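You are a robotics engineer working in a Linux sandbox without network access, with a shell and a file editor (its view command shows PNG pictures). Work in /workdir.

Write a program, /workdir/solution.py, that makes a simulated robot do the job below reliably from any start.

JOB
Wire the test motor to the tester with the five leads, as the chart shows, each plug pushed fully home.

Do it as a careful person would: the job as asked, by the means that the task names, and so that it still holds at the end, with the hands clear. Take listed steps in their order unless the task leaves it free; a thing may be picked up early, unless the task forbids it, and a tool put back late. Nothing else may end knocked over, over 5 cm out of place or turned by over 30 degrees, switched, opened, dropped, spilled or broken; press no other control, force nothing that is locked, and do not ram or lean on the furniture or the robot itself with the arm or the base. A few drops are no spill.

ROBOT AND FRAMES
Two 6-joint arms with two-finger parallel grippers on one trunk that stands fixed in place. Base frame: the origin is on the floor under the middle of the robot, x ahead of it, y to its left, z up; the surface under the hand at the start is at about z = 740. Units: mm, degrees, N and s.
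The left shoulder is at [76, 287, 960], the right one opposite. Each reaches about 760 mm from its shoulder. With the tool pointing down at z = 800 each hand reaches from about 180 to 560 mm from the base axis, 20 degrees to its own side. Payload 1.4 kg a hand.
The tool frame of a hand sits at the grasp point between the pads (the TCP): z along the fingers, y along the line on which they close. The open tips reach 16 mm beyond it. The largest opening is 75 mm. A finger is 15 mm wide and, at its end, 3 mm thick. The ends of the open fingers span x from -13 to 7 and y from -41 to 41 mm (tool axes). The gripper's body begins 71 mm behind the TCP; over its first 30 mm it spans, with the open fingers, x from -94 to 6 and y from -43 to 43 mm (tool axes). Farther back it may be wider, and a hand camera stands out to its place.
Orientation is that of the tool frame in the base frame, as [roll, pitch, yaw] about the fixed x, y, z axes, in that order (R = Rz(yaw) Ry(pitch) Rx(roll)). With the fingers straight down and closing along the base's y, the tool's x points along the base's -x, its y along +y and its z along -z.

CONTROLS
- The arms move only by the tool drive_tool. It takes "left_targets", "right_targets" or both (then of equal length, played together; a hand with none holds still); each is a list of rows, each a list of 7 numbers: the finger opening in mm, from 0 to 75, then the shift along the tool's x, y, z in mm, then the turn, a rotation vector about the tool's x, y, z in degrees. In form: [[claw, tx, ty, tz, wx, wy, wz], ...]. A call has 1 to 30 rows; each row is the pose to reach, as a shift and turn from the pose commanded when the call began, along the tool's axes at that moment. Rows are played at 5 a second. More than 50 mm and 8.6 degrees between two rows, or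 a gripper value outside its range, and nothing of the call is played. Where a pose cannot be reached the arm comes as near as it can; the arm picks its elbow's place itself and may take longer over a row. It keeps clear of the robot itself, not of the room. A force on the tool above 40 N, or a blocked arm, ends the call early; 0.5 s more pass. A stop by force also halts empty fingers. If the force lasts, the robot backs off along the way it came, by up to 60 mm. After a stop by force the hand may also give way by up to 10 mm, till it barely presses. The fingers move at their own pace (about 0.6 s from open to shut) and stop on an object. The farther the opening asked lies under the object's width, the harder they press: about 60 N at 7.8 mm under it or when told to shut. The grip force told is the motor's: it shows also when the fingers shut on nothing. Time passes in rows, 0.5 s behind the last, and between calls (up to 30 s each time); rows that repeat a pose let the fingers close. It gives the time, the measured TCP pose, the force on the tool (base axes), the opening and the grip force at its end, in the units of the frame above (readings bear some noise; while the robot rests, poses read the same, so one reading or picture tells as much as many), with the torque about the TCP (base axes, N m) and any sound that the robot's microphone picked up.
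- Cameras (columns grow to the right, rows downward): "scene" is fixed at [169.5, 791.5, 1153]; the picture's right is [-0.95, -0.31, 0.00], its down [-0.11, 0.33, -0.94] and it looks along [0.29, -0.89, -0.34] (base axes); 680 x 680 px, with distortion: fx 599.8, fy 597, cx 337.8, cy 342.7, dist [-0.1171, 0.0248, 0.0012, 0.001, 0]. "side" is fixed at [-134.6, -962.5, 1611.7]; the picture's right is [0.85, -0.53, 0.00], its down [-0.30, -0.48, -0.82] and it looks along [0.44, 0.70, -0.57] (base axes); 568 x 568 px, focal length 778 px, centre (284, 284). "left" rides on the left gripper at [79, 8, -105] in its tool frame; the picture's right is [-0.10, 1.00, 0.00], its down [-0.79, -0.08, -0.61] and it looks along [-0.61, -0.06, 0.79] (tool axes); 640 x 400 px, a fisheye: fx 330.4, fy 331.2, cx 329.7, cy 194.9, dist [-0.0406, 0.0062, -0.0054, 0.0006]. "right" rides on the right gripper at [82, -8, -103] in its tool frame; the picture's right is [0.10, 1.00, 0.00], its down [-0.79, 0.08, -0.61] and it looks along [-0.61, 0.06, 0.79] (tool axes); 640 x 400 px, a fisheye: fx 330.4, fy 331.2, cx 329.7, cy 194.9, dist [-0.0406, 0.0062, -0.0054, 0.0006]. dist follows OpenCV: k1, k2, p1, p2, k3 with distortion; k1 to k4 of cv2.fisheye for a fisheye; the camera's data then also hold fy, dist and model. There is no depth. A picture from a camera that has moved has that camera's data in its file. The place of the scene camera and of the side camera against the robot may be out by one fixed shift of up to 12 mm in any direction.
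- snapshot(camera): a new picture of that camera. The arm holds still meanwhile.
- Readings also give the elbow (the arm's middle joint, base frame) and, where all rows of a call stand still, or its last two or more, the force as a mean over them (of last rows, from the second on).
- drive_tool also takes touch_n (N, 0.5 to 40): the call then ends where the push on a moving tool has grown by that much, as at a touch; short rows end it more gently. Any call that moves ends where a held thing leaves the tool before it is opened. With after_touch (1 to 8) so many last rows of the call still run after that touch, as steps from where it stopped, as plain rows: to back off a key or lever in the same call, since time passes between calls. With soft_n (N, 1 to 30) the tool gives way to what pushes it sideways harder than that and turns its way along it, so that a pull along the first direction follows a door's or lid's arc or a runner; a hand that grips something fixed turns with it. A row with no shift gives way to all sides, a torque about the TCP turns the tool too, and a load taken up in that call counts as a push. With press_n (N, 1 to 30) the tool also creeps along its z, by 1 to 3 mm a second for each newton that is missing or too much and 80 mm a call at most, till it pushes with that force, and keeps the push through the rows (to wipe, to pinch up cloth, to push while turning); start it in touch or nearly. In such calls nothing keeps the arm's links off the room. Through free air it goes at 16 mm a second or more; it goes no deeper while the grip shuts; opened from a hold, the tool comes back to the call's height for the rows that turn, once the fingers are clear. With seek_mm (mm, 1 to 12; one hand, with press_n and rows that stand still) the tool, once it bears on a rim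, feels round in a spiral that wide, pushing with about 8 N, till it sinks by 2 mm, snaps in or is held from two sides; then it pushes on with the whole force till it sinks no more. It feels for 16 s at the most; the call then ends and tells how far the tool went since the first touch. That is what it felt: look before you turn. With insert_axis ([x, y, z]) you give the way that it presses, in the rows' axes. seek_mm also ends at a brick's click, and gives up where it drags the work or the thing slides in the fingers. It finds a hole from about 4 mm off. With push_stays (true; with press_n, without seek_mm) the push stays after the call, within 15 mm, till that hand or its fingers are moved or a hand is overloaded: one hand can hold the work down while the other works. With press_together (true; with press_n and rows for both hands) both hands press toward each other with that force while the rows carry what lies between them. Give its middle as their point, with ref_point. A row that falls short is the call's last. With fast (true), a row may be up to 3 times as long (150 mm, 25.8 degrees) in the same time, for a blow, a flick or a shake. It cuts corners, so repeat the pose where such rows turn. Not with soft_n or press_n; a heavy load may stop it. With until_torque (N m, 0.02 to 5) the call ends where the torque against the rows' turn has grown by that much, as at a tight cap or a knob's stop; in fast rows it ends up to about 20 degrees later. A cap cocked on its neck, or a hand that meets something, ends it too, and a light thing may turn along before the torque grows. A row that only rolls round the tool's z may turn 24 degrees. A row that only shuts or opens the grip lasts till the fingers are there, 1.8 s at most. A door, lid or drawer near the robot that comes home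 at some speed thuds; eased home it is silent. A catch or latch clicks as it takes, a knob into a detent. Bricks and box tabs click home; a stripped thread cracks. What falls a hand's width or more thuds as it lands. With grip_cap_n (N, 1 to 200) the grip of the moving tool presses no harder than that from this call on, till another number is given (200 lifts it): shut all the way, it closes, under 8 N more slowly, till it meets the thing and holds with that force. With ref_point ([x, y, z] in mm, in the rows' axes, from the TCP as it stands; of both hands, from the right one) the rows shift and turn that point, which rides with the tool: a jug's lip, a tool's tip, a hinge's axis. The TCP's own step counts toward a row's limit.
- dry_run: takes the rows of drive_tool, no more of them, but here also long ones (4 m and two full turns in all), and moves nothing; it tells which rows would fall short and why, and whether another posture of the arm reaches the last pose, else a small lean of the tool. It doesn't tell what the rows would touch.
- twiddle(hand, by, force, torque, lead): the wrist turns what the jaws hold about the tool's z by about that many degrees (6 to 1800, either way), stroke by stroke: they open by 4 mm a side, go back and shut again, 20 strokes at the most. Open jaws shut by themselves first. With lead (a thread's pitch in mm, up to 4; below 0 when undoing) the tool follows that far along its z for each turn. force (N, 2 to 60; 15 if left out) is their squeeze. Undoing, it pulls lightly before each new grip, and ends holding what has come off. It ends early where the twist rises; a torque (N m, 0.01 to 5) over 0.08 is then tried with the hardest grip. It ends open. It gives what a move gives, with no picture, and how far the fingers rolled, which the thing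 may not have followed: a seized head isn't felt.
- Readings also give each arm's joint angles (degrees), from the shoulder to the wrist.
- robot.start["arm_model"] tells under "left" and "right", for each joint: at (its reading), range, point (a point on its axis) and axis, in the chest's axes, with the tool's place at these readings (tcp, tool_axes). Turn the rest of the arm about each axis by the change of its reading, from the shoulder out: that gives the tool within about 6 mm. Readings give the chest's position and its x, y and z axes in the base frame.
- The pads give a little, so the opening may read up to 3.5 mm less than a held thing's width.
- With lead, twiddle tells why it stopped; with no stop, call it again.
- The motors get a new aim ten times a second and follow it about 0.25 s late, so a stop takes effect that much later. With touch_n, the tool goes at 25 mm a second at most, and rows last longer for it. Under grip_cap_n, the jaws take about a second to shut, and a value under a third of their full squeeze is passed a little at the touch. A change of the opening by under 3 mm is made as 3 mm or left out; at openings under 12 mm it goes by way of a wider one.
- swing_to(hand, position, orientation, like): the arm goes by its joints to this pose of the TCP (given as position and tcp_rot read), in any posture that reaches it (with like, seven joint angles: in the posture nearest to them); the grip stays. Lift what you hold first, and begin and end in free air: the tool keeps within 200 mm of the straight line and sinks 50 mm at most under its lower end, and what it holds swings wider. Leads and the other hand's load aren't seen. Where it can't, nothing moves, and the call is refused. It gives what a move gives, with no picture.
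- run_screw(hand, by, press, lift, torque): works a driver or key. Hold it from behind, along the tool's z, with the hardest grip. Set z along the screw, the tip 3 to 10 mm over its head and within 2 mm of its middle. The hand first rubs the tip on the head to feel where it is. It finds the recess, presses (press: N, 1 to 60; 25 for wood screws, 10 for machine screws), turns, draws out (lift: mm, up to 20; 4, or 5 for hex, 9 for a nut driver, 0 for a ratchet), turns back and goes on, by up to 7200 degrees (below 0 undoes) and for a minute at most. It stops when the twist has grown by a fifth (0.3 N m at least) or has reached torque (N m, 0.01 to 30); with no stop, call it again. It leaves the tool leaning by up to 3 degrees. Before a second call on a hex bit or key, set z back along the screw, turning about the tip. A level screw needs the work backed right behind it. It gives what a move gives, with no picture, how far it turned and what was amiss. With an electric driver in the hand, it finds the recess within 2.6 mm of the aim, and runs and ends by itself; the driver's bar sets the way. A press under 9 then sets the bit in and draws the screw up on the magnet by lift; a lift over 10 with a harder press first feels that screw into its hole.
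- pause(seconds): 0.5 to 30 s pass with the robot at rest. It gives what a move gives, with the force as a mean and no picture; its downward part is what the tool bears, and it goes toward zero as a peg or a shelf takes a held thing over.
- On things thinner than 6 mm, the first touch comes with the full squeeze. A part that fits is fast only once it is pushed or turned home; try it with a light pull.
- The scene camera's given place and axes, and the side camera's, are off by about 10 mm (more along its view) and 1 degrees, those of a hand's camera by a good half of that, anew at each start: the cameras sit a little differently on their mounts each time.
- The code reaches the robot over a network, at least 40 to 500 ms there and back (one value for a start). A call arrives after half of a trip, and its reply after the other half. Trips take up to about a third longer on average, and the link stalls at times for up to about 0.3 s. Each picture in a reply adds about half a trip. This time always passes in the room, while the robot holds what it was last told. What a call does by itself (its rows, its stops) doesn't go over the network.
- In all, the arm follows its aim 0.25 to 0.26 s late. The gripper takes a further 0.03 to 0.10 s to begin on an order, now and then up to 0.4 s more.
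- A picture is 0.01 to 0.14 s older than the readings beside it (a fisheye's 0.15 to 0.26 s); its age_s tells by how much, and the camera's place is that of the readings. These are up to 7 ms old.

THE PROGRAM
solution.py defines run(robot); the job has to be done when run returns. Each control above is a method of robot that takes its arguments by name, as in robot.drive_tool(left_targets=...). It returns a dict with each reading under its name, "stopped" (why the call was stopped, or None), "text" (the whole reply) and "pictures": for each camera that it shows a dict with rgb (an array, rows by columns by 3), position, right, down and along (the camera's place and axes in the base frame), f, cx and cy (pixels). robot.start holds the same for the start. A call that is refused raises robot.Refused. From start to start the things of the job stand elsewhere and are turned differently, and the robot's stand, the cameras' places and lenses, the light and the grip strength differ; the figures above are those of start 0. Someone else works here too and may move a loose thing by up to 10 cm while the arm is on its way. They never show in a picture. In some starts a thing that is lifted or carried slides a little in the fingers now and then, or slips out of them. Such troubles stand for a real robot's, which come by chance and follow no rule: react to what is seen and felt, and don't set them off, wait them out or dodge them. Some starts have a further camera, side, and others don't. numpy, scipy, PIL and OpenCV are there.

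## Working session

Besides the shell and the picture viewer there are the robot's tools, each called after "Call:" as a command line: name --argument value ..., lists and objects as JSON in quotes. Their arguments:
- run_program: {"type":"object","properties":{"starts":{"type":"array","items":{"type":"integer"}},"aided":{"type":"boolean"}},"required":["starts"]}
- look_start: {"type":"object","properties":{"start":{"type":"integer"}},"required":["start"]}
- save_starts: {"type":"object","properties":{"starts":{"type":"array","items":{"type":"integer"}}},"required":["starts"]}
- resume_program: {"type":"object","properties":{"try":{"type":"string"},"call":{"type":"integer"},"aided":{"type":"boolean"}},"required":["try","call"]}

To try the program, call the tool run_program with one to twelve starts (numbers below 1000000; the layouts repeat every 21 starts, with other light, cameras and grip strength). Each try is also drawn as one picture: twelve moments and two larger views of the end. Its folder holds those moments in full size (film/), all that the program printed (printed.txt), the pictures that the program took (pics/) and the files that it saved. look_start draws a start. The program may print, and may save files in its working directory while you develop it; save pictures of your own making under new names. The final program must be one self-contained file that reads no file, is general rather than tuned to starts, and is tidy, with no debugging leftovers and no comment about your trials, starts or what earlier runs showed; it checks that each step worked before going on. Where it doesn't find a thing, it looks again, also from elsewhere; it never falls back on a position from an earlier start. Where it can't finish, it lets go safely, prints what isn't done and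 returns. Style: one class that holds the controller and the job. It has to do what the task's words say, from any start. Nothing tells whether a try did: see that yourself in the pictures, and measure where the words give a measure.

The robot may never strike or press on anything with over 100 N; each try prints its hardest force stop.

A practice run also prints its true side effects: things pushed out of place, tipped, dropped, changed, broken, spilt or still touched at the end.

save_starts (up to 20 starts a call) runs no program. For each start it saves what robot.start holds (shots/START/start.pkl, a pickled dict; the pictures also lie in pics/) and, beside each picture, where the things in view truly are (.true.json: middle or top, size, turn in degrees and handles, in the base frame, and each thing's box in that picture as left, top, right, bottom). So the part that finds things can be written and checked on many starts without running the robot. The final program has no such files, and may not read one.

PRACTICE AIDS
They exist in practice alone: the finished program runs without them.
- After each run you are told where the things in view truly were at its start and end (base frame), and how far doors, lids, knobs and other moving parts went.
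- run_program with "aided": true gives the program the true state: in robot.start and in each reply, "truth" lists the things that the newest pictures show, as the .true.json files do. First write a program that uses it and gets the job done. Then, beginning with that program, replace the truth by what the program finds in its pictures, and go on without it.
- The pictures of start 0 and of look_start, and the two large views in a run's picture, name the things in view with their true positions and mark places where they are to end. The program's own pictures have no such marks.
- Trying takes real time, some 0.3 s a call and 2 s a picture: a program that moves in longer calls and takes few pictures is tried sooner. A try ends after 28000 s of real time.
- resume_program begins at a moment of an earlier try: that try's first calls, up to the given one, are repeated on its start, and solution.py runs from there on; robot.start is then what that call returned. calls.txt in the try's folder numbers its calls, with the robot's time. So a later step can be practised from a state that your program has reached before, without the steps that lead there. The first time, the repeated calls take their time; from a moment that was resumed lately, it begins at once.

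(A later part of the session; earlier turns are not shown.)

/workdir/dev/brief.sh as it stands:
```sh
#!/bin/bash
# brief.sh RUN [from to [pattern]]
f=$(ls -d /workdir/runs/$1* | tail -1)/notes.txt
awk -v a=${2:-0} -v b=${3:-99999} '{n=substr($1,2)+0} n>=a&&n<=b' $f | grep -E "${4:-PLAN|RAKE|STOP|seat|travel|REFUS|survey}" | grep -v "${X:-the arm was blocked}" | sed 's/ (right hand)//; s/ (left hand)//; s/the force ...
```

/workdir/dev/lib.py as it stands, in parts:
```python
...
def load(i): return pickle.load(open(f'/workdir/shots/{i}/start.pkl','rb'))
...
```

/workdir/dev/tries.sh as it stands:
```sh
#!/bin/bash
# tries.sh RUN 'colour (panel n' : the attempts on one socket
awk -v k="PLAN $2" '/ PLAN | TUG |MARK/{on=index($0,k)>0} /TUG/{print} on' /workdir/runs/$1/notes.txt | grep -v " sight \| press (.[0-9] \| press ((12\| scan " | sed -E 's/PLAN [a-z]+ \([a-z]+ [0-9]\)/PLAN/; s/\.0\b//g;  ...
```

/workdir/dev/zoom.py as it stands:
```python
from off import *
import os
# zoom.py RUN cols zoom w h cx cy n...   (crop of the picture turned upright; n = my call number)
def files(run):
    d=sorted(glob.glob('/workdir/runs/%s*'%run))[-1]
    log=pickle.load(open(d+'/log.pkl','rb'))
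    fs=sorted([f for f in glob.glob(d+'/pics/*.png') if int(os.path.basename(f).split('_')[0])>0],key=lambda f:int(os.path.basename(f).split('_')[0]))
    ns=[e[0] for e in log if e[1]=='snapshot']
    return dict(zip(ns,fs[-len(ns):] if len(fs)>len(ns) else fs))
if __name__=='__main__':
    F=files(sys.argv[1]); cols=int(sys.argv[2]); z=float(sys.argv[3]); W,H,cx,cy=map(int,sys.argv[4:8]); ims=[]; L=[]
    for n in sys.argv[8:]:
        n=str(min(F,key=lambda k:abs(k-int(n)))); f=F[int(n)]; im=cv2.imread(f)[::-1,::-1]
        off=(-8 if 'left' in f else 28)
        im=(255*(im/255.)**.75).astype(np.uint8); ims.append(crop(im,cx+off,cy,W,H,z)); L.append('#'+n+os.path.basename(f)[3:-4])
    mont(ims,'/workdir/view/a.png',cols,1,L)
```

```bash
cd /workdir/dev; grep -n "PROBES\|FRICTION\|STIFFNESS" core.py | head; W=170 ./brief.sh 042_start194 554 625 '.' | grep -v "held 0.5" | sed -E 's/bias \[[^]]*\]//' ; python3 - <<'E'
import pickle
rows=pickle.load(open('/tmp/probes.pkl','rb'))
for r in rows:
    if r['run']=='042_start194' and r['col']=='green' and r['pan']=='motor': print(r['n'],r['k'],r['pre'],r['a'],r['b'],r['g'] and r['g'][:3],r['h'] and r['h'][:3],'P'*r['pushed'],'slid'*r['slid'])
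E
```

```text
23:    STIFFNESS = np.radians([80, 80, 80, 10, 10, 10]) * 1000  # N mm per degree
24:    FRICTION = np.array([0.3, 0.8, 0.6, 0.5, 0.55, 0.5])  # degrees that each joint trails its command
52:    PROBES = [(0, 0), (0, -1.5), (0, 1.5), (1.7, 0), (-1.7, 0), (0, -4), (0, 3.5)]
494:        return self.glide(hand, self.moved(hand, turns + np.clip(turns / 0.3, -1, 1) * self.FRICTION), step, **options)
#554 scan 2 red 2.60 (243 -405 746 y-72 p0.1) T(253 -409 747 t90) green 2.63 (255 -454 746 y-96 p0.1) T(264 -459 747 t90)
#554 PLAN green (motor 4) right {0 41 0 0 -8.7 0 23 1.3 21.3} None False
#558 spot 0.66 0.74 51 (254 -466 743 y-96 p1.1) T(264 -459 747 t90) 0
#562 down 4.5 [-2.6 0.8 2.4 0. 0.1 -0.2] [-0.9 1.7 4.8]
#563 gap 11.6 [9.3 0. 4.6] [ 0. -0.1]
#565 held 0.63 0.64 [ 4.8 -0.5 4.5] [1. 0.]
#568 sight 7 True tip [-23.1 -3.7 8.5]  (372 -326 794 y-1 p-0.9) T(381 -330 793 t91)
#570 sight 7 True tip [-4.1 -0.5 -0.2]  (391 -323 785 y0 p-0.4) T(401 -327 784 t92)
#572 sight 7 True tip [-3.1 0.9 0.6]  (392 -321 786 y1 p-0.1) T(402 -326 784 t92)
#574 sight 7 True tip [-2.7 -0.1 -0.2]  (393 -322 785 y0 p-0.1) T(403 -327 784 t92)
#575 press (6 3.5) tip [-1.6 -0.1 -0.8] 
#576 press (12 8) tip [ 3.4 -0.6 -3. ] 
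#579 sight 7 True tip [-4.2 -0.3 -1.8]  (391 -323 783 y1 p-0.2) T(402 -327 782 t98)
#581 sight 7 True tip [-0.8 1. -3.1]  (395 -322 782 y1 p-0.6) T(402 -326 782 t98)
#583 sight 7 True tip [-3.6 -0.2 0.5]  (392 -322 785 y-0 p0.7) T(401 -327 785 t99)
#585 sight 7 True tip [-3.3 -1. -0.3]  (392 -323 785 y0 p0.2) T(401 -328 784 t99)
#587 sight 7 True tip [-3.6 0.6 -0.3]  (392 -322 785 y1 p0.1) T(401 -326 784 t99)
#588 press (6 3.5) tip [ 1.5 -0.3 -2.9] 
#589 press (12 8) tip [ 3.9 -0.2 -2.3] 
#592 sight 6 False tip [-1.9 1.2 3. ]  (394 -321 788 y1 p0.2) T(401 -326 788 t99)
#594 sight 6 False tip [-3.1 -0.9 2.8]  (392 -323 788 y0 p0.3) T(400 -328 787 t99)
#596 sight 7 True tip [-3.7 0.4 1.3]  (392 -322 786 y1 p-0.1) T(400 -327 786 t98)
#597 press (6 3.5) tip [ 0.4 0.3 -2.4] 
#598 press (12 8) tip [ 4.7 0.1 -2. ] 
#601 sight 7 True tip [-3.3 1.2 1.1]  (392 -321 786 y1 p0.1) T(400 -326 786 t99)
#602 press (6 3.5) tip [ 2.3 0.4 -2.7] 
#603 press (12 8) tip [ 4.6 -0. -2.1] 
#606 sight 7 True tip [-3.1 -2.1 0.6]  (392 -324 786 y0 p-0) T(400 -329 785 t99)
#607 press (6 3.5) tip [ 2.4 -0.4 -2.8] 
#608 press (12 8) tip [ 5.1 -0.1 -2.3] 
#611 sight 6 True tip [-4.9 -0.4 -4.9]  (391 -323 780 y1 p-0.2) T(400 -327 780 t98)
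#613 sight 7 True tip [-4. -0.3 -2.3]  (391 -322 783 y0 p-0.3) T(402 -327 782 t98)
#615 sight 7 True tip [-3.2 -0.5 -3.8]  (392 -323 781 y1 p-0.2) T(403 -327 781 t99)
#616 press (6 3.5) tip [ 0.4 -0.8 -3.6] 
#617 press (12 8) tip [ 2.5 -0.8 -5.9] 
#620 sight 6 False tip [-1.6 1.7 1.7]  (394 -321 787 y2 p-0.1) T(401 -326 787 t101)
#620 held 0.47 0.61 [ 5.7 -0.4 4.1] [ 0.4 10.7]
#625 down 1.5 [-2.5 0.6 3. 0.1 0.7 0.1] [-1.5 3 8.3]
#373 0 [-3.8, 0.6, 0.3] [6.2, 0.0, 1.1] [10.2, -0.4, 1.7] [10.4, 0.0, 5.0] [9.2, -0.4, 4.5]  
#378 1 [-3.8, 0.3, -0.7] [-2.7, -0.1, -3.2] [-0.8, 0.2, -6.8] [10.4, 0.0, 5.0] [9.2, -0.4, 4.5]  slid
#478 0 [-2.9, 0.3, 0.1] [-1.7, 0.1, -2.0] [0.1, 0.2, -5.2] [10.5, 0.0, 4.8] [7.3, -0.4, 4.6]  slid
#575 0 [-2.7, -0.1, -0.2] [-1.6, -0.1, -0.8] [3.4, -0.6, -3.0] [9.3, 0.0, 4.6] [4.8, -0.5, 4.5]  
#588 1 [-3.6, 0.6, -0.3] [1.5, -0.3, -2.9] [3.9, -0.2, -2.3] [9.3, 0.0, 4.6] [4.8, -0.5, 4.5]  
#597 2 [-3.7, 0.4, 1.3] [0.4, 0.3, -2.4] [4.7, 0.1, -2.0] [9.3, 0.0, 4.6] [4.8, -0.5, 4.5]  
#602 3 [-3.3, 1.2, 1.1] [2.3, 0.4, -2.7] [4.6, -0.0, -2.1] [9.3, 0.0, 4.6] [4.8, -0.5, 4.5]  
#607 4 [-3.1, -2.1, 0.6] [2.4, -0.4, -2.8] [5.1, -0.1, -2.3] [9.3, 0.0, 4.6] [4.8, -0.5, 4.5]  
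#616 5 [-3.2, -0.5, -3.8] [0.4, -0.8, -3.6] [2.5, -0.8, -5.9] [9.3, 0.0, 4.6] [4.8, -0.5, 4.5]  slid
#773 0 [-2.6, -0.7, 1.2] [4.0, 0.1, 0.5] [10.0, -0.2, 1.1] [9.3, 0.0, 4.4] [12.3, -0.3, 4.1] P 
#807 0 [-3.3, 0.6, 1.3] [2.7, -0.1, 0.7] [6.9, -0.2, 1.2] [9.2, 0.0, 4.6] [8.9, -0.3, 4.4]  
#812 1 [-4.5, 0.2, -0.2] [-2.9, -0.2, -3.8] [-1.2, -0.2, -7.1] [9.2, 0.0, 4.6] [8.9, -0.3, 4.4]  
#935 0 [-4.1, -0.3, 0.5] [-0.6, -0.3, -0.1] [1.4, -0.3, -2.5] [9.2, 0.0, 4.7] [8.1, -0.3, 4.4]  
#944 1 [-4.7, -0.5, -0.8] [-1.2, -0.7, -2.6] [1.0, -0.7, -5.0] [9.2, 0.0, 4.7] [8.1, -0.3, 4.4]  
#959 2 [-5.0, -0.4, 2.4] [0.9, -0.4, 0.6] [3.1, -0.3, -2.4] [9.2, 0.0, 4.7] [8.1, -0.3, 4.4]  slid
#994 0 [-5.8, 0.1, 0.5] [-4.0, -0.2, -3.2] [0.1, -0.5, -4.5] [8.0, 0.0, 4.8] [6.0, -0.4, 4.4]  
#1001 1 [-6.8, -0.0, -0.9] [-1.9, -0.6, -3.5] [-0.1, -0.6, -5.1] [8.0, 0.0, 4.8] [6.0, -0.4, 4.4]  
#1042 0 [-4.3, 0.2, 0.5] [-0.6, -0.3, -0.1] [1.7, -0.5, -3.0] [6.9, 0.0, 4.9] [7.8, -0.2, 4.7]  
#1047 1 [-3.8, 0.0, -1.6] [-0.1, -0.6, -2.0] [1.8, -0.9, -4.6] [6.9, 0.0, 4.9] [7.8, -0.2, 4.7]  
#1058 2 [-3.0, 0.3, 3.2] [1.6, -0.1, -1.9] [3.0, -0.1, -1.6] [6.9, 0.0, 4.9] [7.8, -0.2, 4.7]  
#1063 3 [-4.2, 1.3, 1.5] [0.4, 0.1, -1.2] [2.3, 0.1, -2.4] [6.9, 0.0, 4.9] [7.8, -0.2, 4.7]  
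#1068 4 [-5.0, -1.5, 0.0] [-0.0, -0.3, -1.3] [1.4, -0.4, -2.1] [6.9, 0.0, 4.9] [7.8, -0.2, 4.7]  
#1083 5 [-6.0, 0.2, -3.2] [-3.3, -0.0, -9.8] [0.8, -0.2, -15.0] [6.9, 0.0, 4.9] [7.8, -0.2, 4.7]  
#1120 0 [-1.2, -0.1, 0.7] [5.9, -0.0, -1.8] [7.7, 0.2, -3.3] [8.2, 0.0, 4.6] [15.4, -0.1, 4.2]  
#1133 1 [-4.8, 0.1, -0.6] [-0.8, -0.1, -3.9] [1.5, -0.2, -6.1] [8.2, 0.0, 4.6] [15.4, -0.1, 4.2]  
#1150 2 [-4.2, -0.9, 1.7] [-2.2, -1.0, -7.6] [1.1, -0.9, -11.2] [8.2, 0.0, 4.6] [15.4, -0.1, 4.2]  slid
#1308 0 [-5.4, -0.4, 0.3] [-0.6, 0.2, 0.0] [3.5, -0.1, -2.9] [9.0, 0.0, 5.2] [3.7, -0.5, 4.9]  
#1323 1 [-5.5, -0.3, -0.8] [0.7, -0.4, -3.2] [2.6, -0.4, -4.3] [9.0, 0.0, 5.2] [3.7, -0.5, 4.9]  
#1328 2 [-1.8, -0.0, 1.2] [-1.2, -0.0, -2.3] [2.7, -0.3, -3.8] [9.0, 0.0, 5.2] [3.7, -0.5, 4.9]  
#1345 3 [-4.9, 0.3, 2.1] [-0.9, -0.5, -4.7] [0.0, -0.4, -4.3] [9.0, 0.0, 5.2] [3.7, -0.5, 4.9]  
#1426 0 [-7.7, -0.6, 1.4] [1.3, -0.2, 1.6] [3.0, -0.2, 1.6] [7.6, 0.0, 4.9] [8.0, -0.3, 4.5]  
#1437 1 [-3.4, -0.1, -0.6] [0.4, -0.6, 0.4] [2.2, -0.5, -0.4] [7.6, 0.0, 4.9] [8.0, -0.3, 4.5]  
#1442 2 [-1.8, 0.4, 2.1] [1.9, 0.2, 0.3] [2.9, 0.2, 0.5] [7.6, 0.0, 4.9] [8.0, -0.3, 4.5]  
#1711 0 [-2.8, -0.3, -0.2] [0.3, -0.8, -1.4] [1.7, -1.0, -1.8] [9.4, 0.0, 5.1] [5.7, -0.4, 4.9]  
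#1716 1 [-2.9, -0.5, -0.9] [-0.2, -0.7, -1.1] [1.4, -1.0, -1.7] [9.4, 0.0, 5.1] [5.7, -0.4, 4.9]  
#1729 2 [-3.6, -0.3, 0.8] [-0.0, -0.6, -0.8] [1.1, -0.6, -0.7] [9.4, 0.0, 5.1] [5.7, -0.4, 4.9]  
```

```bash
cd /workdir/dev; cat > t66.py <<'E'
import pickle,numpy as np,collections
rows=pickle.load(open('/tmp/probes.pkl','rb'))
ok=lambda r:r['snap'] or (r['pushed'] and r['b'][0]-r['a'][0]>6.5)
for k in range(7):
    R=[r for r in rows if r['k']==k]; print('k',k,len(R),sum(map(ok,R)), {h:(sum(r['hand']==h for r in R),sum(ok(r) for r in R if r['hand']==h)) for h in('left','right')})
R=[r for r in rows if r['k']==0]
for h in('left','right'):
  for pan in('tester','motor'):
    Q=[r for r in R if r['hand']==h and r['pan']==pan]; 
    if not Q: continue
    z=np.array([r['pre'][2] for r in Q]); o=np.array([ok(r) for r in Q])
    print(h,pan,len(Q),o.mean().round(2),' '.join('%.1f:%d/%d'%(lo,o[(z>=lo)&(z<lo+.5)].sum(),((z>=lo)&(z<lo+.5)).sum()) for lo in np.arange(-.5,2,.5)), 'in-hole z',np.mean([r['a'][2] for r in Q if ok(r)]).round(2),np.std([r['a'][2] for r in Q if ok(r)]).round(2),'b',np.mean([r['b'][2] for r in Q if ok(r)]).round(2),np.std([r['b'][2] for r in Q if ok(r)]).round(2),'y',np.mean([r['b'][1] for r in Q if ok(r)]).round(2),np.std([r['b'][1] for r in Q if ok(r)]).round(2))
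for c in('brown','red','yellow','green','blue'):
    Q=[r for r in R if r['col']==c]; print(c,len(Q),np.mean([ok(r) for r in Q]).round(2),'b z',np.mean([r['b'][2] for r in Q if ok(r)]).round(2),'touch',np.mean([r['a'][0] for r in Q if ok(r)]).round(2),np.std([r['a'][0] for r in Q if ok(r)]).round(2))
G=collections.defaultdict(list)
for r in rows:
    if ok(r): G[r['run'],r['hand']].append((r['a'][2],r['b'][2],r['b'][1],r['b'][0]))
for j,name in enumerate(('a z','b z','b y','b x')):
    m=[np.mean([x[j] for x in v]) for v in G.values() if len(v)>=4]; w=[np.var([x[j] for x in v],ddof=1) for v in G.values() if len(v)>=4]
    print(name,'between',np.std(m).round(2),'within',np.sqrt(np.mean(w)).round(2))
for key in [('042_start194','right'),('042_start179','right'),('042_start179','left')]: print(key,G[key])
E
python3 t66.py
```

```text
k 0 521 383 {'left': (103, 85), 'right': (418, 298)}
k 1 107 46 {'left': (13, 5), 'right': (94, 41)}
k 2 45 6 {'left': (4, 1), 'right': (41, 5)}
k 3 29 4 {'left': (3, 0), 'right': (26, 4)}
k 4 21 0 {'left': (2, 0), 'right': (19, 0)}
k 5 20 3 {'left': (2, 1), 'right': (18, 2)}
k 6 11 0 {'left': (1, 0), 'right': (10, 0)}
left tester 77 0.83 -0.5:10/11 0.0:15/18 0.5:22/26 1.0:15/18 1.5:1/2 in-hole z 0.09 0.66 b 0.96 0.71 y 1.01 0.69
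left motor 26 0.81 -0.5:3/3 0.0:2/2 0.5:8/9 1.0:6/7 1.5:1/1 in-hole z 0.1 0.71 b 0.47 0.6 y 2.21 0.92
right tester 166 0.73 -0.5:7/10 0.0:43/53 0.5:43/53 1.0:23/38 1.5:6/10 in-hole z -0.23 0.46 b 0.32 0.47 y -1.63 0.95
right motor 252 0.7 -0.5:20/26 0.0:61/87 0.5:57/78 1.0:27/39 1.5:11/16 in-hole z 0.34 0.69 b 1.25 0.77 y -0.25 1.07
brown 102 0.69 b z 0.86 touch 5.44 1.29
red 105 0.68 b z 0.9 touch 5.92 1.14
yellow 103 0.77 b z 0.78 touch 5.4 1.31
green 110 0.75 b z 0.96 touch 5.5 1.54
blue 101 0.79 b z 0.82 touch 5.73 1.35
a z between 0.39 within 0.74
b z between 0.48 within 0.98
b y between 1.11 within 0.94
b x between 0.72 within 1.37
('042_start194', 'right') [(-0.5, 0.1, -2.8, 12.7), (0.4, 1.2, -1.8, 12.9), (0.1, -0.0, -2.0, 8.2), (0.1, 0.6, -2.5, 11.9), (0.5, 0.7, -2.6, 13.3), (-0.2, 0.3, -2.2, 9.5), (-0.9, -0.6, -3.0, 11.9), (0.3, 1.2, -0.8, 12.2)]
('042_start179', 'right') [(0.5, 1.4, -0.6, 13.4), (0.1, 0.7, -3.1, 16.0), (-0.3, 0.6, -2.3, 12.4), (-0.4, 0.1, -2.9, 15.2), (0.0, 1.2, 1.3, 14.0), (0.8, 1.8, 1.8, 12.7), (-1.4, 0.5, -3.6, 15.3), (-3.4, -2.4, -0.2, 9.1), (-0.5, 0.4, -1.8, 15.0)]
('042_start179', 'left') []
```

```bash
cd /workdir/dev; grep -E "survey|PLAN|TUG" ../runs/042_start179/notes.txt | cut -c1-150 | head -20; W=120 ./tries.sh 042_start179 'blue (motor' | head -90
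```

```text
#20 survey [10 10 10 10 10 10 9 9 10 8] [0.2 0.2 0.2 0.2 0.1 0.3 0.3 0.7 0.3 0.4] (([423.6 -24.4]) (-1.3)) (([ 417.3 -296.5]) (-1.3)) 168.8
#36 PLAN blue (motor 0) right {90.0 -33.0 0.0 0.0 0.0 1.0 44.0 10.9 7.0} (([ 247.3 -473.3 746.5]) (-92.67389958133667)) False
#57 PLAN blue (tester 1) left {-90.0 -20.0 0.0 0.0 0.0 1.0 44.0 8.8 12.3} (([267.3 59.2 746.5]) (87.87943673244718)) True
#84 PLAN brown (motor 1) right {12.0 41.0 0.0 0.0 -8.7 0.0 26.1 3.1 12.2} None False
#121 PLAN green (tester 2) right {0.0 41.0 0.0 0.0 -8.7 0.0 23.0 1.7 21.8} None False
#161 PLAN yellow (tester 4) right {0.0 41.0 0.0 0.0 -8.7 0.0 23.0 1.3 16.7} None False
#202 PLAN blue (tester 1) right {0.0 41.0 0.0 0.0 -8.7 0.0 23.0 1.3 22.1} None False
#237 PLAN red (motor 3) right {0.0 41.0 0.0 0.0 -8.7 0.0 23.0 3.3 12.2} None False
#267 PLAN green (motor 4) right {0.0 15.0 0.0 0.0 0.0 0.0 23.0 0.0 17.7} (([ 347.3 -516. 746.5]) (-71.00546603075024)) False
#291 PLAN brown (tester 0) left {180.0 41.0 0.0 0.0 0.0 0.0 23.0 1.3 21.7} (([347.3 147.6 746.5]) (97.72651175834719)) False
#314 PLAN green (motor 4) right {0.0 41.0 0.0 0.0 -8.7 0.0 23.0 1.3 21.3} None False
#348 PLAN brown (tester 0) right {-24.0 41.0 0.0 0.0 -8.7 0.0 30.0 5.5 12.9} None False
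#388 PLAN yellow (motor 2) right {12.0 41.0 0.0 0.0 -8.7 0.0 26.1 3.1 8.4} None False
#429 PLAN blue (motor 0) right {0.0 41.0 0.0 0.0 -8.7 0.0 23.0 1.3 21.7} None False
#530 PLAN blue (motor 0) right {0.0 41.0 0.0 0.0 -8.7 0.0 23.0 2.2 7.4} None False
#581 PLAN blue (motor 0) right {0.0 15.0 0.0 0.0 -8.0 0.0 23.0 5.1 19.0} (([ 347.3 -183.8 746.5]) (16.134248165191682)) False
#602 PLAN blue (motor 0) right {0.0 41.0 0.0 0.0 -8.7 0.0 23.0 4.3 8.8} None False
#697 PLAN red (tester 3) right {0.0 41.0 0.0 0.0 -8.7 0.0 23.0 1.3 21.5} None False
#724 PLAN blue (motor 0) right {0.0 15.0 0.0 0.0 -8.0 0.0 23.0 5.8 14.5} (([ 347.3 -164.3 746.5]) (0.6661006392858501)) False
#751 PLAN blue (motor 0) right {-12.0 41.0 0.0 0.0 -8.7 0.0 26.1 3.2 9.4} None False
#36 PLAN right {90 -33 0 0 0 1 44 10.9 7} (([ 247.3 -473.3 746.5]) (-92.67389958133667)) False
#40 spot 0.73 0.93 98 (171 -475 746 y-93 p-0.2) T(193 -469 746 t90) 0
#43 down 4.5 (-0.2 0.5 6.7)
#44 gap 29 [18.2 0. 6.8] [180. -0.6]
#51 down 1.5 (-0.1 -1. 5.3)
#429 PLAN right {0 41 0 0 -8.7 0 23 1.3 21.7} None False
#433 spot 0.69 0.82 55 (253 -446 745 y-93 p1.2) T(270 -434 747 t90) 0
#437 down 1.5 (-3.1 1.4 2.3)
#438 gap 11.6 [10.3 0. 4.8] [ 0. -0.1]
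#440 held 0.75 0.75 [ 9.4 -0. 5. ] [-0.6 -0.1]
#458 press (6 3.5) tip [ 0.9 -1.5 0.2] 
#462 held 0.58 0.68 [ 3.9 -0.3 7.3] [-0.1 3.9]
#466 held felt [11.5 -0.1 5. ] [-0.1 3.9]
#471 press (6 3.5) tip [ 6.1 -0.9 -0.9] 
#476 press (6 3.5) tip [ 4.5 -1.3 0.2] 
#478 STOP right row 7 (right hand): the arm was blocked
#478 press ((16.320684540229742) 24) tip [ 8.5 -0.7 -0.9] 
#481 seat (motor 0) blue 20 5 0.73 10.3 (396 -206 785 y-1 p0) T(409 -197 784 t92)
#487 press (8 -8) tip [ 3.3 2. -3. ] 
#489 STOP right None ["row 7 (row 7: the arm would meet the robots body; short by 4 mm and 1 degrees)"]
#489 press (8 -16) tip [ 1.4 2.7 -3.5] 
#490 STOP right None ["row 1 (row 1: the arm would meet the robots body; short by 8 mm and 0 degrees)"]
#491 press ((7.280108461607376) 24) tip [ 9.9 -3. -1.5] 
#497 seat (motor 0) blue 20 5 0.70 9.9 (396 -206 785 y-1 p0) T(409 -198 785 t89)
#503 STOP right row 11 (right hand): the arm was blocked
#506 seat (motor 0) blue 20 5 0.72 5.5 (401 -206 785 y-1 p0) T(414 -197 785 t91)
#512 press (8 -8) tip [ 7.4 2.3 -2.6] 
#514 STOP right None ["row 7 (row 7: the arm would meet the robots body; short by 5 mm and 1 degrees)"]
#514 press (8 -16) tip [-54.9 -14.2 -38.8] 
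#517 STOP right None ["row 3 (row 3: the arm would meet the robots body; short by 6 mm and 0 degrees)"]
#518 STOP right None ["row 1 (row 1: the arm would meet the robots body; short by 5 mm and 0 degrees)"]
#519 STOP right None ["row 1 (row 1: the arm would meet the robots body; short by 5 mm and 0 degrees)"]
#520 STOP right None ["row 1 (row 1: the arm would meet the robots body; short by 4 mm and 0 degrees)"]
#521 STOP right None ["row 1 (row 1: the arm would meet the robots body; short by 4 mm and 0 degrees)"]
#522 STOP right None ["row 1 (row 1: the arm would meet the robots body; short by 5 mm and 0 degrees)"]
#523 STOP right None ["row 1 (row 1: the arm would meet the robots body; short by 5 mm and 0 degrees)"]
#523 down -10.5 (11.8 0.1 19.5)
#530 PLAN right {0 41 0 0 -8.7 0 23 2.2 7.4} None False
#534 spot 0.68 0.74 58 (344 -204 747 y19 p-3.9) T(356 -198 748 t85) -6
#537 down 1.5 (-3.4 -1.5 1.4)
#541 down 1.5 (-1.4 -0.5 1.8)
#542 gap 11.6 [9.9 0. 7.5] [ 0. -0.1]
#544 held 0.64 0.64 [10.6 0. 6.9] [-0.2 -0.1]
#556 press (6 3.5) tip [ 2.4 -1.1 0.4] 
#565 press (6 3.5) tip [-1.7 -0.8 -1.9] 
#569 held 0.49 0.69 [16.3 -0. 7.4] [ 0.1 14.1]
#575 down -1.5 (0.7 0.5 1.1)
#581 PLAN right {0 15 0 0 -8 0 23 5.1 19} (([ 347.3 -183.8 746.5]) (16.134248165191682)) False
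#585 spot 0.68 0.78 86 (344 -205 745 y18 p-0.3) T(356 -200 747 t85) 0
#588 down 1.5 (-1.4 -0.7 1.1)
#589 gap 11.6 [10.3 0. 10.6] [ 0. 26.4]
#596 down 1.5 (-1.3 -0.5 1.)
#602 PLAN right {0 41 0 0 -8.7 0 23 4.3 8.8} None False
#606 spot 0.71 0.76 63 (352 -183 745 y18 p-1.1) T(361 -179 747 t86) 0
#610 down 1.5 (-3.6 -2.2 1.1)
#614 down 1.5 (-1.1 -0.6 2.1)
#615 gap 11.6 [11. 0. 4.9] [0. 0.2]
#617 held 0.60 0.64 [11. 0.3 4.5] [-2.2 -0.7]
#631 press (6 3.5) tip [ 4.7 -2.1 1.4] 
#633 held felt [6.9 0.2 5.7] [-2.2 -0.7]
#640 press (6 3.5) tip [-0.8 -1.7 -0. ] 
#644 held 0.57 0.65 [6.9 0.2 5.7] [-2.2 -0.7]
#646 held 0.59 0.67 [6.9 0.2 5.7] [-2.2 -0.7]
#647 press (6 3.5) tip [ 2.5 -1.9 -2.8] 
#651 held 0.57 0.67 [6.9 0.2 5.7] [-2.2 -0.7]
#653 held 0.56 0.65 [6.9 0.2 5.7] [-2.2 -0.7]
#655 held 0.58 0.66 [6.9 0.2 5.7] [-2.2 -0.7]
#656 press (6 3.5) tip [ 2.4 -1.8 -2.4] 
#660 held 0.59 0.68 [6.9 0.2 5.7] [-2.2 -0.7]
#661 press (6 3.5) tip [ 2.3 -2. -2.7] 
#665 held 0.58 0.67 [6.9 0.2 5.7] [-2.2 -0.7]
#667 held 0.58 0.67 [6.9 0.2 5.7] [-2.2 -0.7]
#669 held 0.56 0.65 [6.9 0.2 5.7] [-2.2 -0.7]
#670 press (6 3.5) tip [ 1.6 -2.1 -2.8] 
#674 held 0.57 0.65 [6.9 0.2 5.7] [-2.2 -0.7]
#678 held 0.56 0.65 [6.9 0.2 5.7] [-2.2 -0.7]
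#680 held 0.57 0.66 [6.9 0.2 5.7] [-2.2 -0.7]
#681 press (6 3.5) tip [-2.3 -1.4 -4.4] 
#685 held 0.53 0.67 [8.6 0.2 6.6] [-2. 11.5]
#691 down -1.5 (0.9 0.4 0.6)
#724 PLAN right {0 15 0 0 -8 0 23 5.8 14.5} (([ 347.3 -164.3 746.5]) (0.6661006392858501)) False
#728 spot 0.70 0.85 89 (350 -186 744 y21 p-0.5) T(361 -181 747 t89) 0
#732 down -1.5 (-1.6 -0.7 0.9)
#736 down 1.5 (0.6 0.1 2.)
#737 gap 11.6 [8.1 0. 9.5] [ 0. 25.9]
#745 down -1.5 (-0.3 0.1 0.9)
#751 PLAN right {-12 41 0 0 -8.7 0 26.1 3.2 9.4} None False
#755 spot 0.69 0.77 66 (349 -163 746 y1 p0.5) T(361 -158 747 t88) 0
#759 down 1.5 (-0.9 -1.9 1.8)
#760 gap 11.6 [8.8 0. 4.2] [ 0. -0.1]
```

```bash
cd /workdir/dev; W=170 ./brief.sh 042_start179 440 481 '.' | grep -v "held 0.5" | sed -E 's/bias \[([^]]*)\]/b[\1]/' ; W=170 ./brief.sh 042_start179 617 650 '.' | grep -v "held 0.5" ; python3 zoom.py 042_start179 3 0.8 640 400 320 200 440 449 457 462 470 481 617 630 639
```

```text
#440 held 0.75 0.75 [ 9.4 -0. 5. ] [-0.6 -0.1]
#443 sight 6 True tip [-23. -3.7 7.3] b[-0.6 -2.2 0.2 -0.3 -0.1 0.3] (367 -209 792 y-2 p0.9) T(379 -200 792 t92)
#445 sight 6 True tip [-4.3 -1.1 -0.3] b[-0.8 -1.4 1.2 -0.3 0.2 0.4] (386 -207 785 y-1 p-0.4) T(398 -198 784 t91)
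#447 sight 6 True tip [-1.5 -0.3 -0.3] b[-0.1 -1.3 1.4 -0.3 0.4 0.3] (389 -206 785 y-1 p-0.2) T(401 -197 784 t91)
#449 sight 6 True tip [-2.9 1.1 1.3] b[-0.4 -1.5 1.6 -0.3 0.7 0.3] (387 -205 786 y-1 p0.2) T(400 -196 786 t92)
#451 sight 6 True tip [-4.9 -0.2 -1.7] b[-0.7 -1.5 2. -0.3 0.9 0.3] (385 -206 783 y-1 p-0.2) T(398 -197 783 t92)
#453 sight 6 True tip [-2.6 -1.1 1.1] b[-0.9 -1.6 2. -0.3 1.2 0.4] (388 -207 786 y-1 p-0.2) T(401 -198 785 t92)
#455 sight 6 True tip [-3.8 1.8 -0.2] b[-0.5 -1.2 2.2 -0.2 1.5 0.3] (387 -204 785 y-1 p-0.2) T(399 -195 784 t92)
#457 sight 6 True tip [-4.1 -0.7 0.9] b[-0.7 -1.5 2.9 -0.2 1.7 0.4] (386 -207 786 y-1 p-0.1) T(399 -198 784 t92)
#458 press (6 3.5) tip [ 0.9 -1.5 0.2] 
#459 press (12 8) tip [ 2.5 -2.4 -1.7] 
#462 sight 6 True tip [-3. -0.6 -2.7] b[-0.3 -1.6 2.6 -0.2 1.9 0.2] (387 -206 782 y-1 p-0.1) T(399 -197 782 t97)
#464 sight 6 True tip [-6.4 0. 0.4] b[-0.4 -1. 3.4 -0.2 2.3 0.3] (384 -206 787 y-1 p-3.7) T(402 -197 784 t90)
#466 sight 5 True tip [ -7. -0.2 -11.3] b[-0.6 -0.7 2.8 -0.1 2.2 0.1] (383 -206 775 y-2 p-2.4) T(401 -197 771 t91)
#466 held felt [11.5 -0.1 5. ] [-0.1 3.9]
#468 sight 6 True tip [-4.6 -0.7 -2.8] b[-0.6 -1.3 3.2 -0.2 2.4 0.2] (386 -207 782 y-1 p-0.4) T(396 -198 782 t93)
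#470 sight 6 True tip [-2.4 0.5 -1.3] b[-0.6 -1.4 3.4 -0.2 2.7 0.3] (388 -205 784 y-1 p-0.6) T(399 -196 783 t94)
#471 press (6 3.5) tip [ 6.1 -0.9 -0.9] 
#472 press (12 8) tip [ 9. -1.9 0.1] 
#475 sight 6 True tip [-3.4 -0.4 1.3] b[-0.7 -1.3 3.6 -0.2 3. 0.3] (387 -206 786 y-1 p-0.2) T(397 -197 785 t94)
#476 press (6 3.5) tip [ 4.5 -1.3 0.2] 
#477 press (12 8) tip [10.3 -1.6 0.4] 
#478 press ((16.320684540229742) 24) tip [ 8.5 -0.7 -0.9] 
#481 seat (motor 0) blue 20 5 0.73 10.3 (396 -206 785 y-1 p0) T(409 -197 784 t92)
#617 held 0.60 0.64 [11. 0.3 4.5] [-2.2 -0.7]
#620 sight 5 True tip [-31.2 -4.7 -1.8] bias [ 0. -1.9 6.9 -0.1 4.6 -0.2] (359 -210 786 y-1 p-5.7) T(368 -203 781 t86)
#622 sight 6 True tip [-5.6 -0.5 -5.9] bias [-1.2 -1.2 5.3 -0.1 4.5 0. ] (385 -206 779 y-1 p-0.5) T(394 -198 777 t91)
#624 sight 6 True tip [-3. -1.3 0.7] bias [-1.2 -1.6 5. -0.2 4.7 0.3] (387 -207 786 y-1 p-0.3) T(396 -199 784 t91)
#626 sight 6 True tip [-3.3 -0. 2.6] bias [-0.9 -1.5 5. -0.2 5. 0.3] (387 -206 788 y-1 p0.1) T(396 -197 785 t92)
#628 sight 6 True tip [-3.1 1.5 2.6] bias [-1.5 -1.5 5.3 -0.2 5.2 0.4] (387 -204 788 y-1 p0.1) T(397 -196 785 t92)
#630 sight 6 True tip [-3.3 -0.4 1.1] bias [-1.2 -1.7 5.5 -0.2 5.4 0.2] (387 -206 786 y-2 p-0.2) T(396 -197 784 t92)
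#631 press (6 3.5) tip [ 4.7 -2.1 1.4] 
#632 press (12 8) tip [ 5.6 -2.9 1.1] 
#633 held felt [6.9 0.2 5.7] [-2.2 -0.7]
#635 sight 6 True tip [-3.3 1.2 1.5] bias [-1.4 -1.4 5.6 -0.2 5.6 0.2] (387 -205 786 y-1 p0) T(401 -196 783 t94)
#637 sight 6 True tip [-5.1 -2.2 -0.4] bias [-2.4 -1.3 5.7 -0.2 5.9 0.4] (385 -208 785 y-1 p-0.4) T(400 -199 781 t94)
#639 sight 6 True tip [-2.2 -0.6 0.4] bias [-1.5 -1.3 5.9 -0.3 6.1 0.2] (388 -206 785 y-2 p-0) T(402 -197 782 t94)
#640 press (6 3.5) tip [-0.8 -1.7 -0. ] 
#641 press (12 8) tip [ 1. -2.8 -3.4] 
#644 sight 6 True tip [-1.9 -0.6 -2.3] bias [-1.8 -1.3 5.8 -0.2 6.2 0.2] (388 -207 783 y-1 p-0.2) T(402 -198 781 t102)
#646 sight 6 True tip [-2.4 0.5 -0.6] bias [-1.9 -1.4 6.1 -0.2 6.4 0.2] (388 -205 784 y-1 p-0.1) T(401 -196 782 t102)
#647 press (6 3.5) tip [ 2.5 -1.9 -2.8] 
#648 press (12 8) tip [ 4. -2.7 -2.4] 
```

```bash
cd /workdir/dev; grep -n "def locate" core.py; awk '/def sight\(/,/def calibrate_arms/' core.py | head -120; awk '/def locate/,/^$/' core.py; for r in 042_start194 042_start179 040_start152 040_start161; do echo $r; grep " sight " ../runs/$r/notes.txt | sed -E 's/.*bias \[([^]]*)\].*/\1/' | awk 'NR%12==0{printf "%s ", $5}'; echo; done
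```

```text
689:    def locate(self, view, panel, reach, plug=None):
    def sight(self, view, panels, reach, least):
        """Note with a picture the rings that it shows of some panels, for the calibration."""
        for panel in panels:
            rings = self.find_marks(view, panel, reach)
            view.marks = {key: pixel for key, pixel in view.marks.items() if key[0] != panel}
            view.marks.update(rings if len(rings) >= least else {})

    def calibrate_arms(self, views):
    def locate(self, view, panel, reach, plug=None):
        """Correct a view's tool pose by the panel's marks that it shows; tells whether there were enough of them."""
        start, sigma = view.tool, np.array([6, 6, 6, 0.7, 0.4, 0.7])
        view.marks = self.find_marks(view, panel, reach, plug and self.compose(view.tool, plug))

042_start194
-0.2 0.1 1.2 1.9 0. 3.3 4.9 6.7 9.3 11.1 12.4 13.9 16.5 18.4 20.2 20.1 18.7 21.3 20.9 
042_start179
-0.8 0.2 -0.1 1.2 3.7 5.6 7.8 9.6 11.9 14.5 15.3 17.1 19.2 19. 18.5 21. 21.8 20.8 21.5 21.5 
040_start152
-0.4 -0.4 -0.9 -1. -0.5 0.3 0.3 0. 1.2 2.3 3.2 2.3 
040_start161
-0.3 0. 0.3 1.6 2.8 
```

View /workdir/view/a.png

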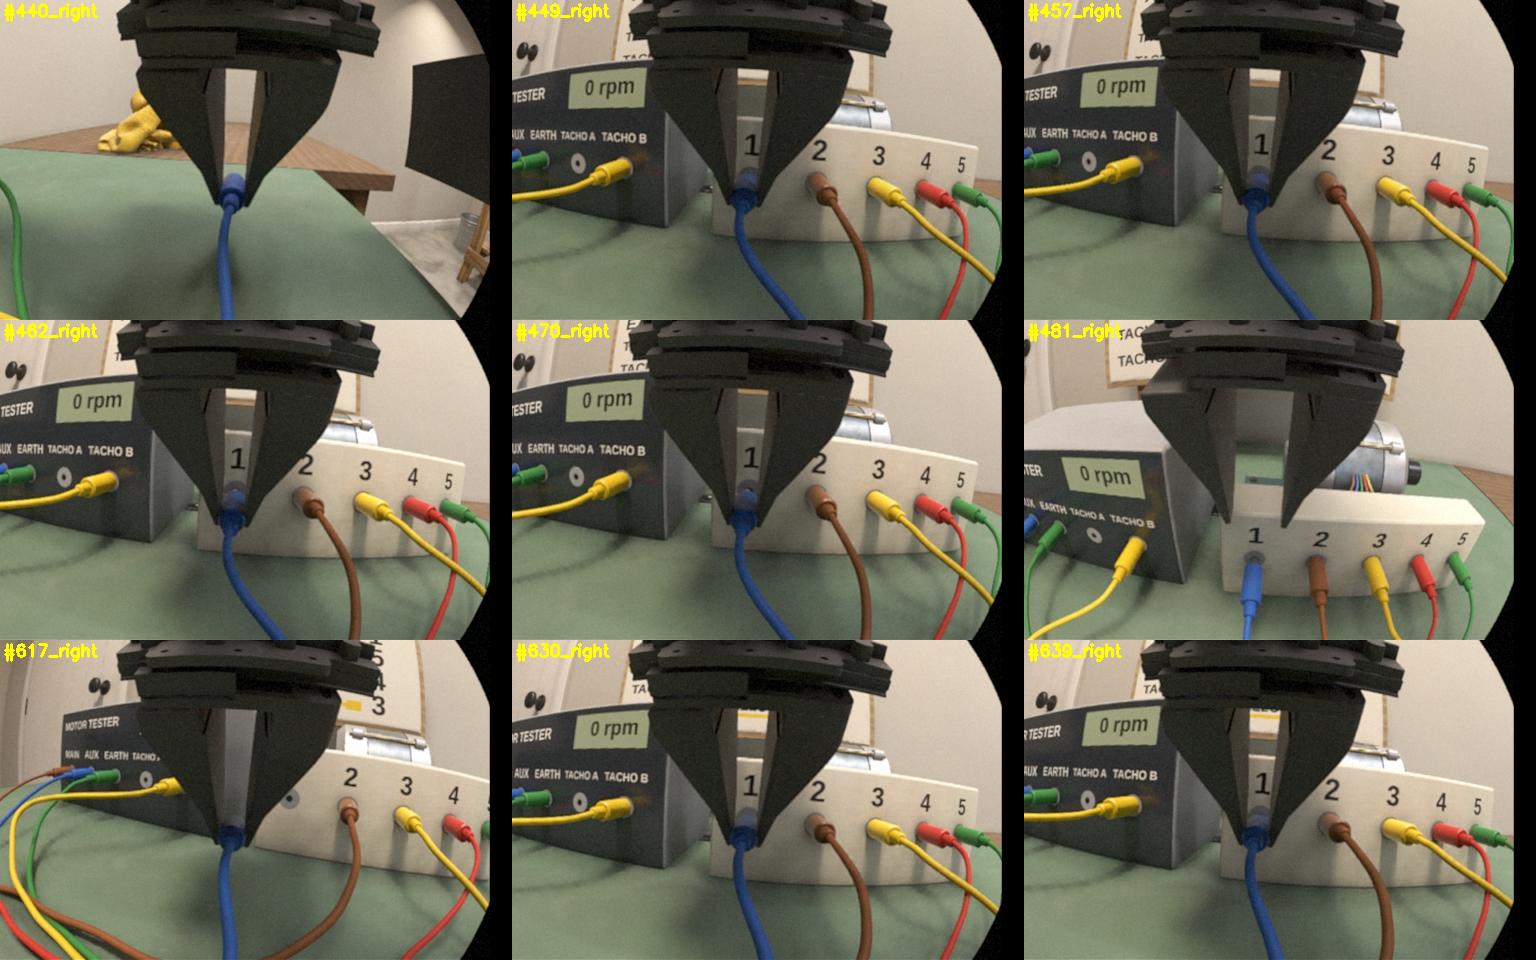

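```bash
cd /workdir/dev; sed -n 655,700p core.py; awk '/def find_marks/,/def sight\(/' core.py; grep -n "def twist" -A8 core.py;  grep -n "def shifted" -A6 core.py; grep -n "def pose" -A6 core.py; grep -n "locate(" *.py | grep -v "^t\|^old\|^e\|full"
```

```text
    def sight(self, view, panels, reach, least):
        """Note with a picture the rings that it shows of some panels, for the calibration."""
        for panel in panels:
            rings = self.find_marks(view, panel, reach)
            view.marks = {key: pixel for key, pixel in view.marks.items() if key[0] != panel}
            view.marks.update(rings if len(rings) >= least else {})

    def calibrate_arms(self, views):
        """Find the joints' offsets and the panels' places that explain all sightings of the rings."""

        def misses(x):
            self.offsets = dict(zip(self.HANDS, x[:12].reshape(2, 6)))
            for name, (px, py, yaw) in zip(self.PANELS, x[12:18].reshape(2, 3)):
                self.panels[name] = self.frame(yaw), np.array([px, py, self.SOCKET_Z])
            result = [x[:12] / np.tile([0.7, 0.7, 0.7, 2, 2, 2], 2), (x - start)[12:18] / 50, x[[14, 17]] / 8,
                      x[18:] / 0.2]
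            for view, play in zip(views, x[18:].reshape(-1, 6)):
                view.tool = self.shifted(view.reading, view.jacobian @ (self.unread(view.hand, view.jacobian) + play))
                result.append(self.softened(self.mark_misses(view) / 0.4))
            return np.concatenate(result)

        places = [(*self.panels[name][1][:2], self.heading(self.panels[name])) for name in self.PANELS]
        start = np.r_[self.offsets["left"], self.offsets["right"], np.ravel(places), np.zeros(6 * len(views))]
        misses(least_squares(misses, start, max_nfev=25).x)
        self.stand_edge = self.STAND_EDGE + np.mean([view.tool[1][0] - view.reading[1][0] for view in views])

    def mark_misses(self, view):
        points = np.reshape([self.mark(key) for key in view.marks], (-1, 3))
        return self.project(view, points).ravel() - np.ravel(list(view.marks.values()))

    @staticmethod
    def softened(miss):
        return miss / (1 + (miss / 3) ** 2) ** 0.25

    def locate(self, view, panel, reach, plug=None):
        """Correct a view's tool pose by the panel's marks that it shows; tells whether there were enough of them."""
        start, sigma = view.tool, np.array([6, 6, 6, 0.7, 0.4, 0.7])
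        view.marks = self.find_marks(view, panel, reach, plug and self.compose(view.tool, plug))

        def misses(x):
            view.tool = self.shifted(start, x * sigma)
            return np.r_[x, self.softened(self.mark_misses(view) / 0.3)]

        if len(view.marks) >= 3:
            misses(least_squares(misses, np.zeros(6)).x)
        return len(view.marks) >= 3
    def find_marks(self, view, panel, reach, plug=None):
        """Pixels of a panel's free rings and its labels, searched within reach of where they are expected."""
        clear, scores, grids = self.clear_view(view, plug), {}, {}
        templates = {(panel, index): self.ring_template(panel, 2) for index in range(5)
                     if (panel, index) not in self.filled}
        templates.update({key: label for key, label in self.labels.items() if key[0] == panel})
        for key, template in templates.items():
            rows, columns = np.array(template.shape) // 2
            pixels = self.project(view, self.face((self.panels[panel][0], self.mark(key)),
                                                  reach + columns // 2, reach + rows // 2, 2))
            flat, weight = self.sample(view.grey, pixels), self.sample(clear, pixels)
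            flat -= flat.mean()

            def summed(image, kernel):
                return cv2.matchTemplate(image, kernel, cv2.TM_CCORR).astype(float)

            ones = np.ones_like(template)
            count = summed(weight, ones) + 1e-3
            mean_i, mean_t = summed(weight * flat, ones) / count, summed(weight, template) / count
            var_i = np.maximum(summed(weight * flat ** 2, ones) / count - mean_i ** 2, 0) + 0.05 ** 2
            var_t = np.maximum(summed(weight, template ** 2) / count - mean_t ** 2, 0) + 0.05 ** 2
            match = (summed(weight * flat, template) / count - mean_i * mean_t) / np.sqrt(var_i * var_t)
            enough = template.size * (0.7 if key in self.labels else 0.25)
            scores[key] = (match * np.minimum(count / enough, 1)).astype(np.float32)
            grids[key] = pixels[rows:-rows, columns:-columns].astype(np.float32)
        size = 2 * int(reach / 2 + 2) + 1
        together = sum(np.maximum(cv2.dilate(s, np.ones((size, size))) - 0.4, 0) ** 2 for s in scores.values())
        middle = np.array(np.unravel_index(np.argmax(cv2.GaussianBlur(together, (0, 0), 2)), together.shape))
        near = np.abs(np.moveaxis(np.indices(together.shape), 0, 2) - middle).max(axis=2) <= size // 2 + 1
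        near[[0, -1]] = near[:, [0, -1]] = False
        marks = {}
        for key, score in scores.items():
            r, c = np.unravel_index(np.argmax(np.where(near, score, -1)), score.shape)
            if score[r, c] > 0.68 and score[r, c] >= score[r - 1:r + 2, c - 1:c + 2].max():
                fine = [0.5 * (a - b) / (a + b - 2 * score[r, c] - 1e-9)
                        for a, b in (score[r, [c - 1, c + 1]], score[[r - 1, r + 1], c])]
                marks[key] = self.sample(grids[key], np.array([[[c + fine[0], r + fine[1]]]]))[0, 0]
        return marks

    def sight(self, view, panels, reach, least):
105:    def twist(self, start, end):
106-        return np.r_[end[1] - start[1], self.turned(end[0] @ start[0].T)]
107-
108-    @staticmethod
109-    def compose(outer, inner):
110-        return outer[0] @ inner[0], outer[1] + outer[0] @ inner[1]
111-
112-    @staticmethod
113-    def inverse(pose):
102:    def shifted(self, pose, twist):
103-        return self.turn(twist[3:]) @ pose[0], pose[1] + twist[:3]
104-
105-    def twist(self, start, end):
106-        return np.r_[end[1] - start[1], self.turned(end[0] @ start[0].T)]
107-
108-    @staticmethod
163:    def pose(self, hand):
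164-        """Where the tool is, with the joints' calibrated offsets and their sag added to the reading."""
165-        jacobian = self.chain(hand, self.joints(hand))[1]
166-        return self.shifted(self.reading(hand), jacobian @ self.unread(hand, jacobian))
167-
168-    def unread(self, hand, jacobian):
169-        """How much farther each joint is turned than it reads."""
--
347:        def posed(x):
348-            return plug[0] @ self.frame(x[4], x[3]), plug[1] + plug[0] @ x[:3]
349-
350-        def outline(x):
351-            R, p = posed(x)
352-            points, beyond, along = self.silhouette(R.T @ (self.camera(view)[1] - p))
353-            return lambda y: points @ posed(y)[0].T + posed(y)[1], beyond @ R.T + p, along @ R.T, image, 0.07
core.py:689:    def locate(self, view, panel, reach, plug=None):
p_job.py:415:        if any(self.locate(view, task.key[0], wider, task.held) for wider in (reach, 20)):
p_job.py:416:            self.locate(view, task.key[0], 5, task.held)
```

```bash
cd /workdir/dev; cat > t67.py <<'E'
import glob,re,sys,numpy as np,collections
vec=lambda s:[float(x) for x in re.findall(r'-?\d+\.?\d*',s)]
D=collections.defaultdict(list)
for f in sorted(glob.glob('../runs/0[3-9][0-9]_*/notes.txt')):
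    run=f.split('/')[2]
    if run[:3] not in sys.argv[1:]: continue
    last=None; first=False
    for l in open(f):
        if ' PLAN ' in l: col,pan,idx,hand=re.search(r'PLAN (\w+) \((\w+) (\d)\) (\w+)',l).groups(); first=True; last=None
        if ' sight ' in l and 'T(' in l: last=l
        if 'press (6' in l and first and last:
            first=False; b=vec(last.split('bias')[1].split(']')[0]); e=vec(last.split('] (')[-1].split(')')[0]); t=vec(last.split('T(')[1])
            if abs(b[4])<4 and abs(t[3]-90)<8: D[hand,pan].append((b[4],t[3]-90-e[4],t[2]-e[2],b[2],b[3],b[5]))
for k,v in D.items():
    v=np.array(v); print(k,len(v),'bias',v[:,0].mean().round(2),v[:,0].std().round(2),'perr',v[:,1].mean().round(2),v[:,1].std().round(2),'fit',np.polyfit(v[:,0],v[:,1],1).round(2),'unbiased',(v[:,1]-v[:,0]).mean().round(2),(v[:,1]-v[:,0]).std().round(2),'| zerr',v[:,2].mean().round(2),v[:,2].std().round(2),np.polyfit(v[:,0],v[:,2],1).round(2),'| roll,yaw sd',v[:,4:].std(0).round(2))
E
python3 t67.py 033 037 040 042
```

```text
('right', 'motor') 236 bias 0.19 0.54 perr 0.48 1.39 fit [0.91 0.31] unbiased 0.3 1.3 | zerr 0.07 0.79 [-0.56  0.17] | roll,yaw sd [0.18 0.39]
('right', 'tester') 165 bias -0.27 0.57 perr 0.7 0.94 fit [0.46 0.83] unbiased 0.97 0.95 | zerr 0.48 0.77 [-0.06  0.46] | roll,yaw sd [0.18 0.25]
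('left', 'tester') 77 bias -0.25 0.47 perr 0.45 1.17 fit [1.01 0.71] unbiased 0.71 1.07 | zerr 0.34 0.71 [-0.29  0.26] | roll,yaw sd [0.19 0.47]
('left', 'motor') 26 bias -0.31 0.6 perr 0.83 1.03 fit [0.85 1.09] unbiased 1.14 0.9 | zerr -0.08 0.87 [ 0.15 -0.03] | roll,yaw sd [0.15 0.5 ]
```

```bash
cd /workdir/dev; cat > t68.py <<'E'
import glob,re,sys,numpy as np,collections
vec=lambda s:[float(x) for x in re.findall(r'-?\d+\.?\d*',s)]
D=[]; J=[]
for f in sorted(glob.glob('../runs/0[3-9][0-9]_*/notes.txt')):
    run=f.split('/')[2]
    if run[:3] not in sys.argv[1:]: continue
    L=open(f).readlines(); last=None
    for i,l in enumerate(L):
        if ' PLAN ' in l: k=0; last=None
        if 'press (12' in l: k+=1
        if ' sight ' in l and 'T(' in l:
            b=vec(l.split('bias')[1].split(']')[0]); e=vec(l.split('] (')[-1].split(')')[0]); t=vec(l.split('T(')[1])
            d=0
            if i+1<len(L) and ' held 0' in L[i+1]: s=vec(L[i+1].split('held')[1]); d=s[1]-s[0]
            if abs(b[4])<3: D.append((k>0,d,t[3]-90-e[4]-b[4]))
            last=t[3]-90
        if 'press ((' in l and last is not None: J.append((last,'SNAP' in l)); last=None
D=np.array(D)
for k in(0,1):
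    for lo,hi in((0,.06),(.06,.085),(.085,.095),(.095,.115),(.115,1)):
        m=(D[:,0]==k)&(D[:,1]>=lo)&(D[:,1]<hi); print('after miss' if k else 'first',lo,hi,m.sum(),'pitched>4.5:',(D[m,2]>4.5).sum())
J=np.array(J)
for p in range(-6,9): m=J[:,0]==p; print('true pitch',p,m.sum(),'snap',J[m,1].sum())
E
python3 t68.py 033 037 040 042
```

```text
first 0 0.06 1944 pitched>4.5: 25
first 0.06 0.085 14 pitched>4.5: 9
first 0.085 0.095 4 pitched>4.5: 3
first 0.095 0.115 9 pitched>4.5: 8
first 0.115 1 17 pitched>4.5: 8
after miss 0 0.06 341 pitched>4.5: 51
after miss 0.06 0.085 35 pitched>4.5: 33
after miss 0.085 0.095 28 pitched>4.5: 24
after miss 0.095 0.115 27 pitched>4.5: 22
after miss 0.115 1 13 pitched>4.5: 13
true pitch -6 0 snap 0.0
true pitch -5 0 snap 0.0
true pitch -4 1 snap 0.0
true pitch -3 2 snap 0.0
true pitch -2 6 snap 0.0
true pitch -1 37 snap 29.0
true pitch 0 176 snap 162.0
true pitch 1 154 snap 151.0
true pitch 2 55 snap 46.0
true pitch 3 14 snap 3.0
true pitch 4 8 snap 4.0
true pitch 5 3 snap 2.0
true pitch 6 1 snap 1.0
true pitch 7 0 snap 0.0
true pitch 8 0 snap 0.0
```

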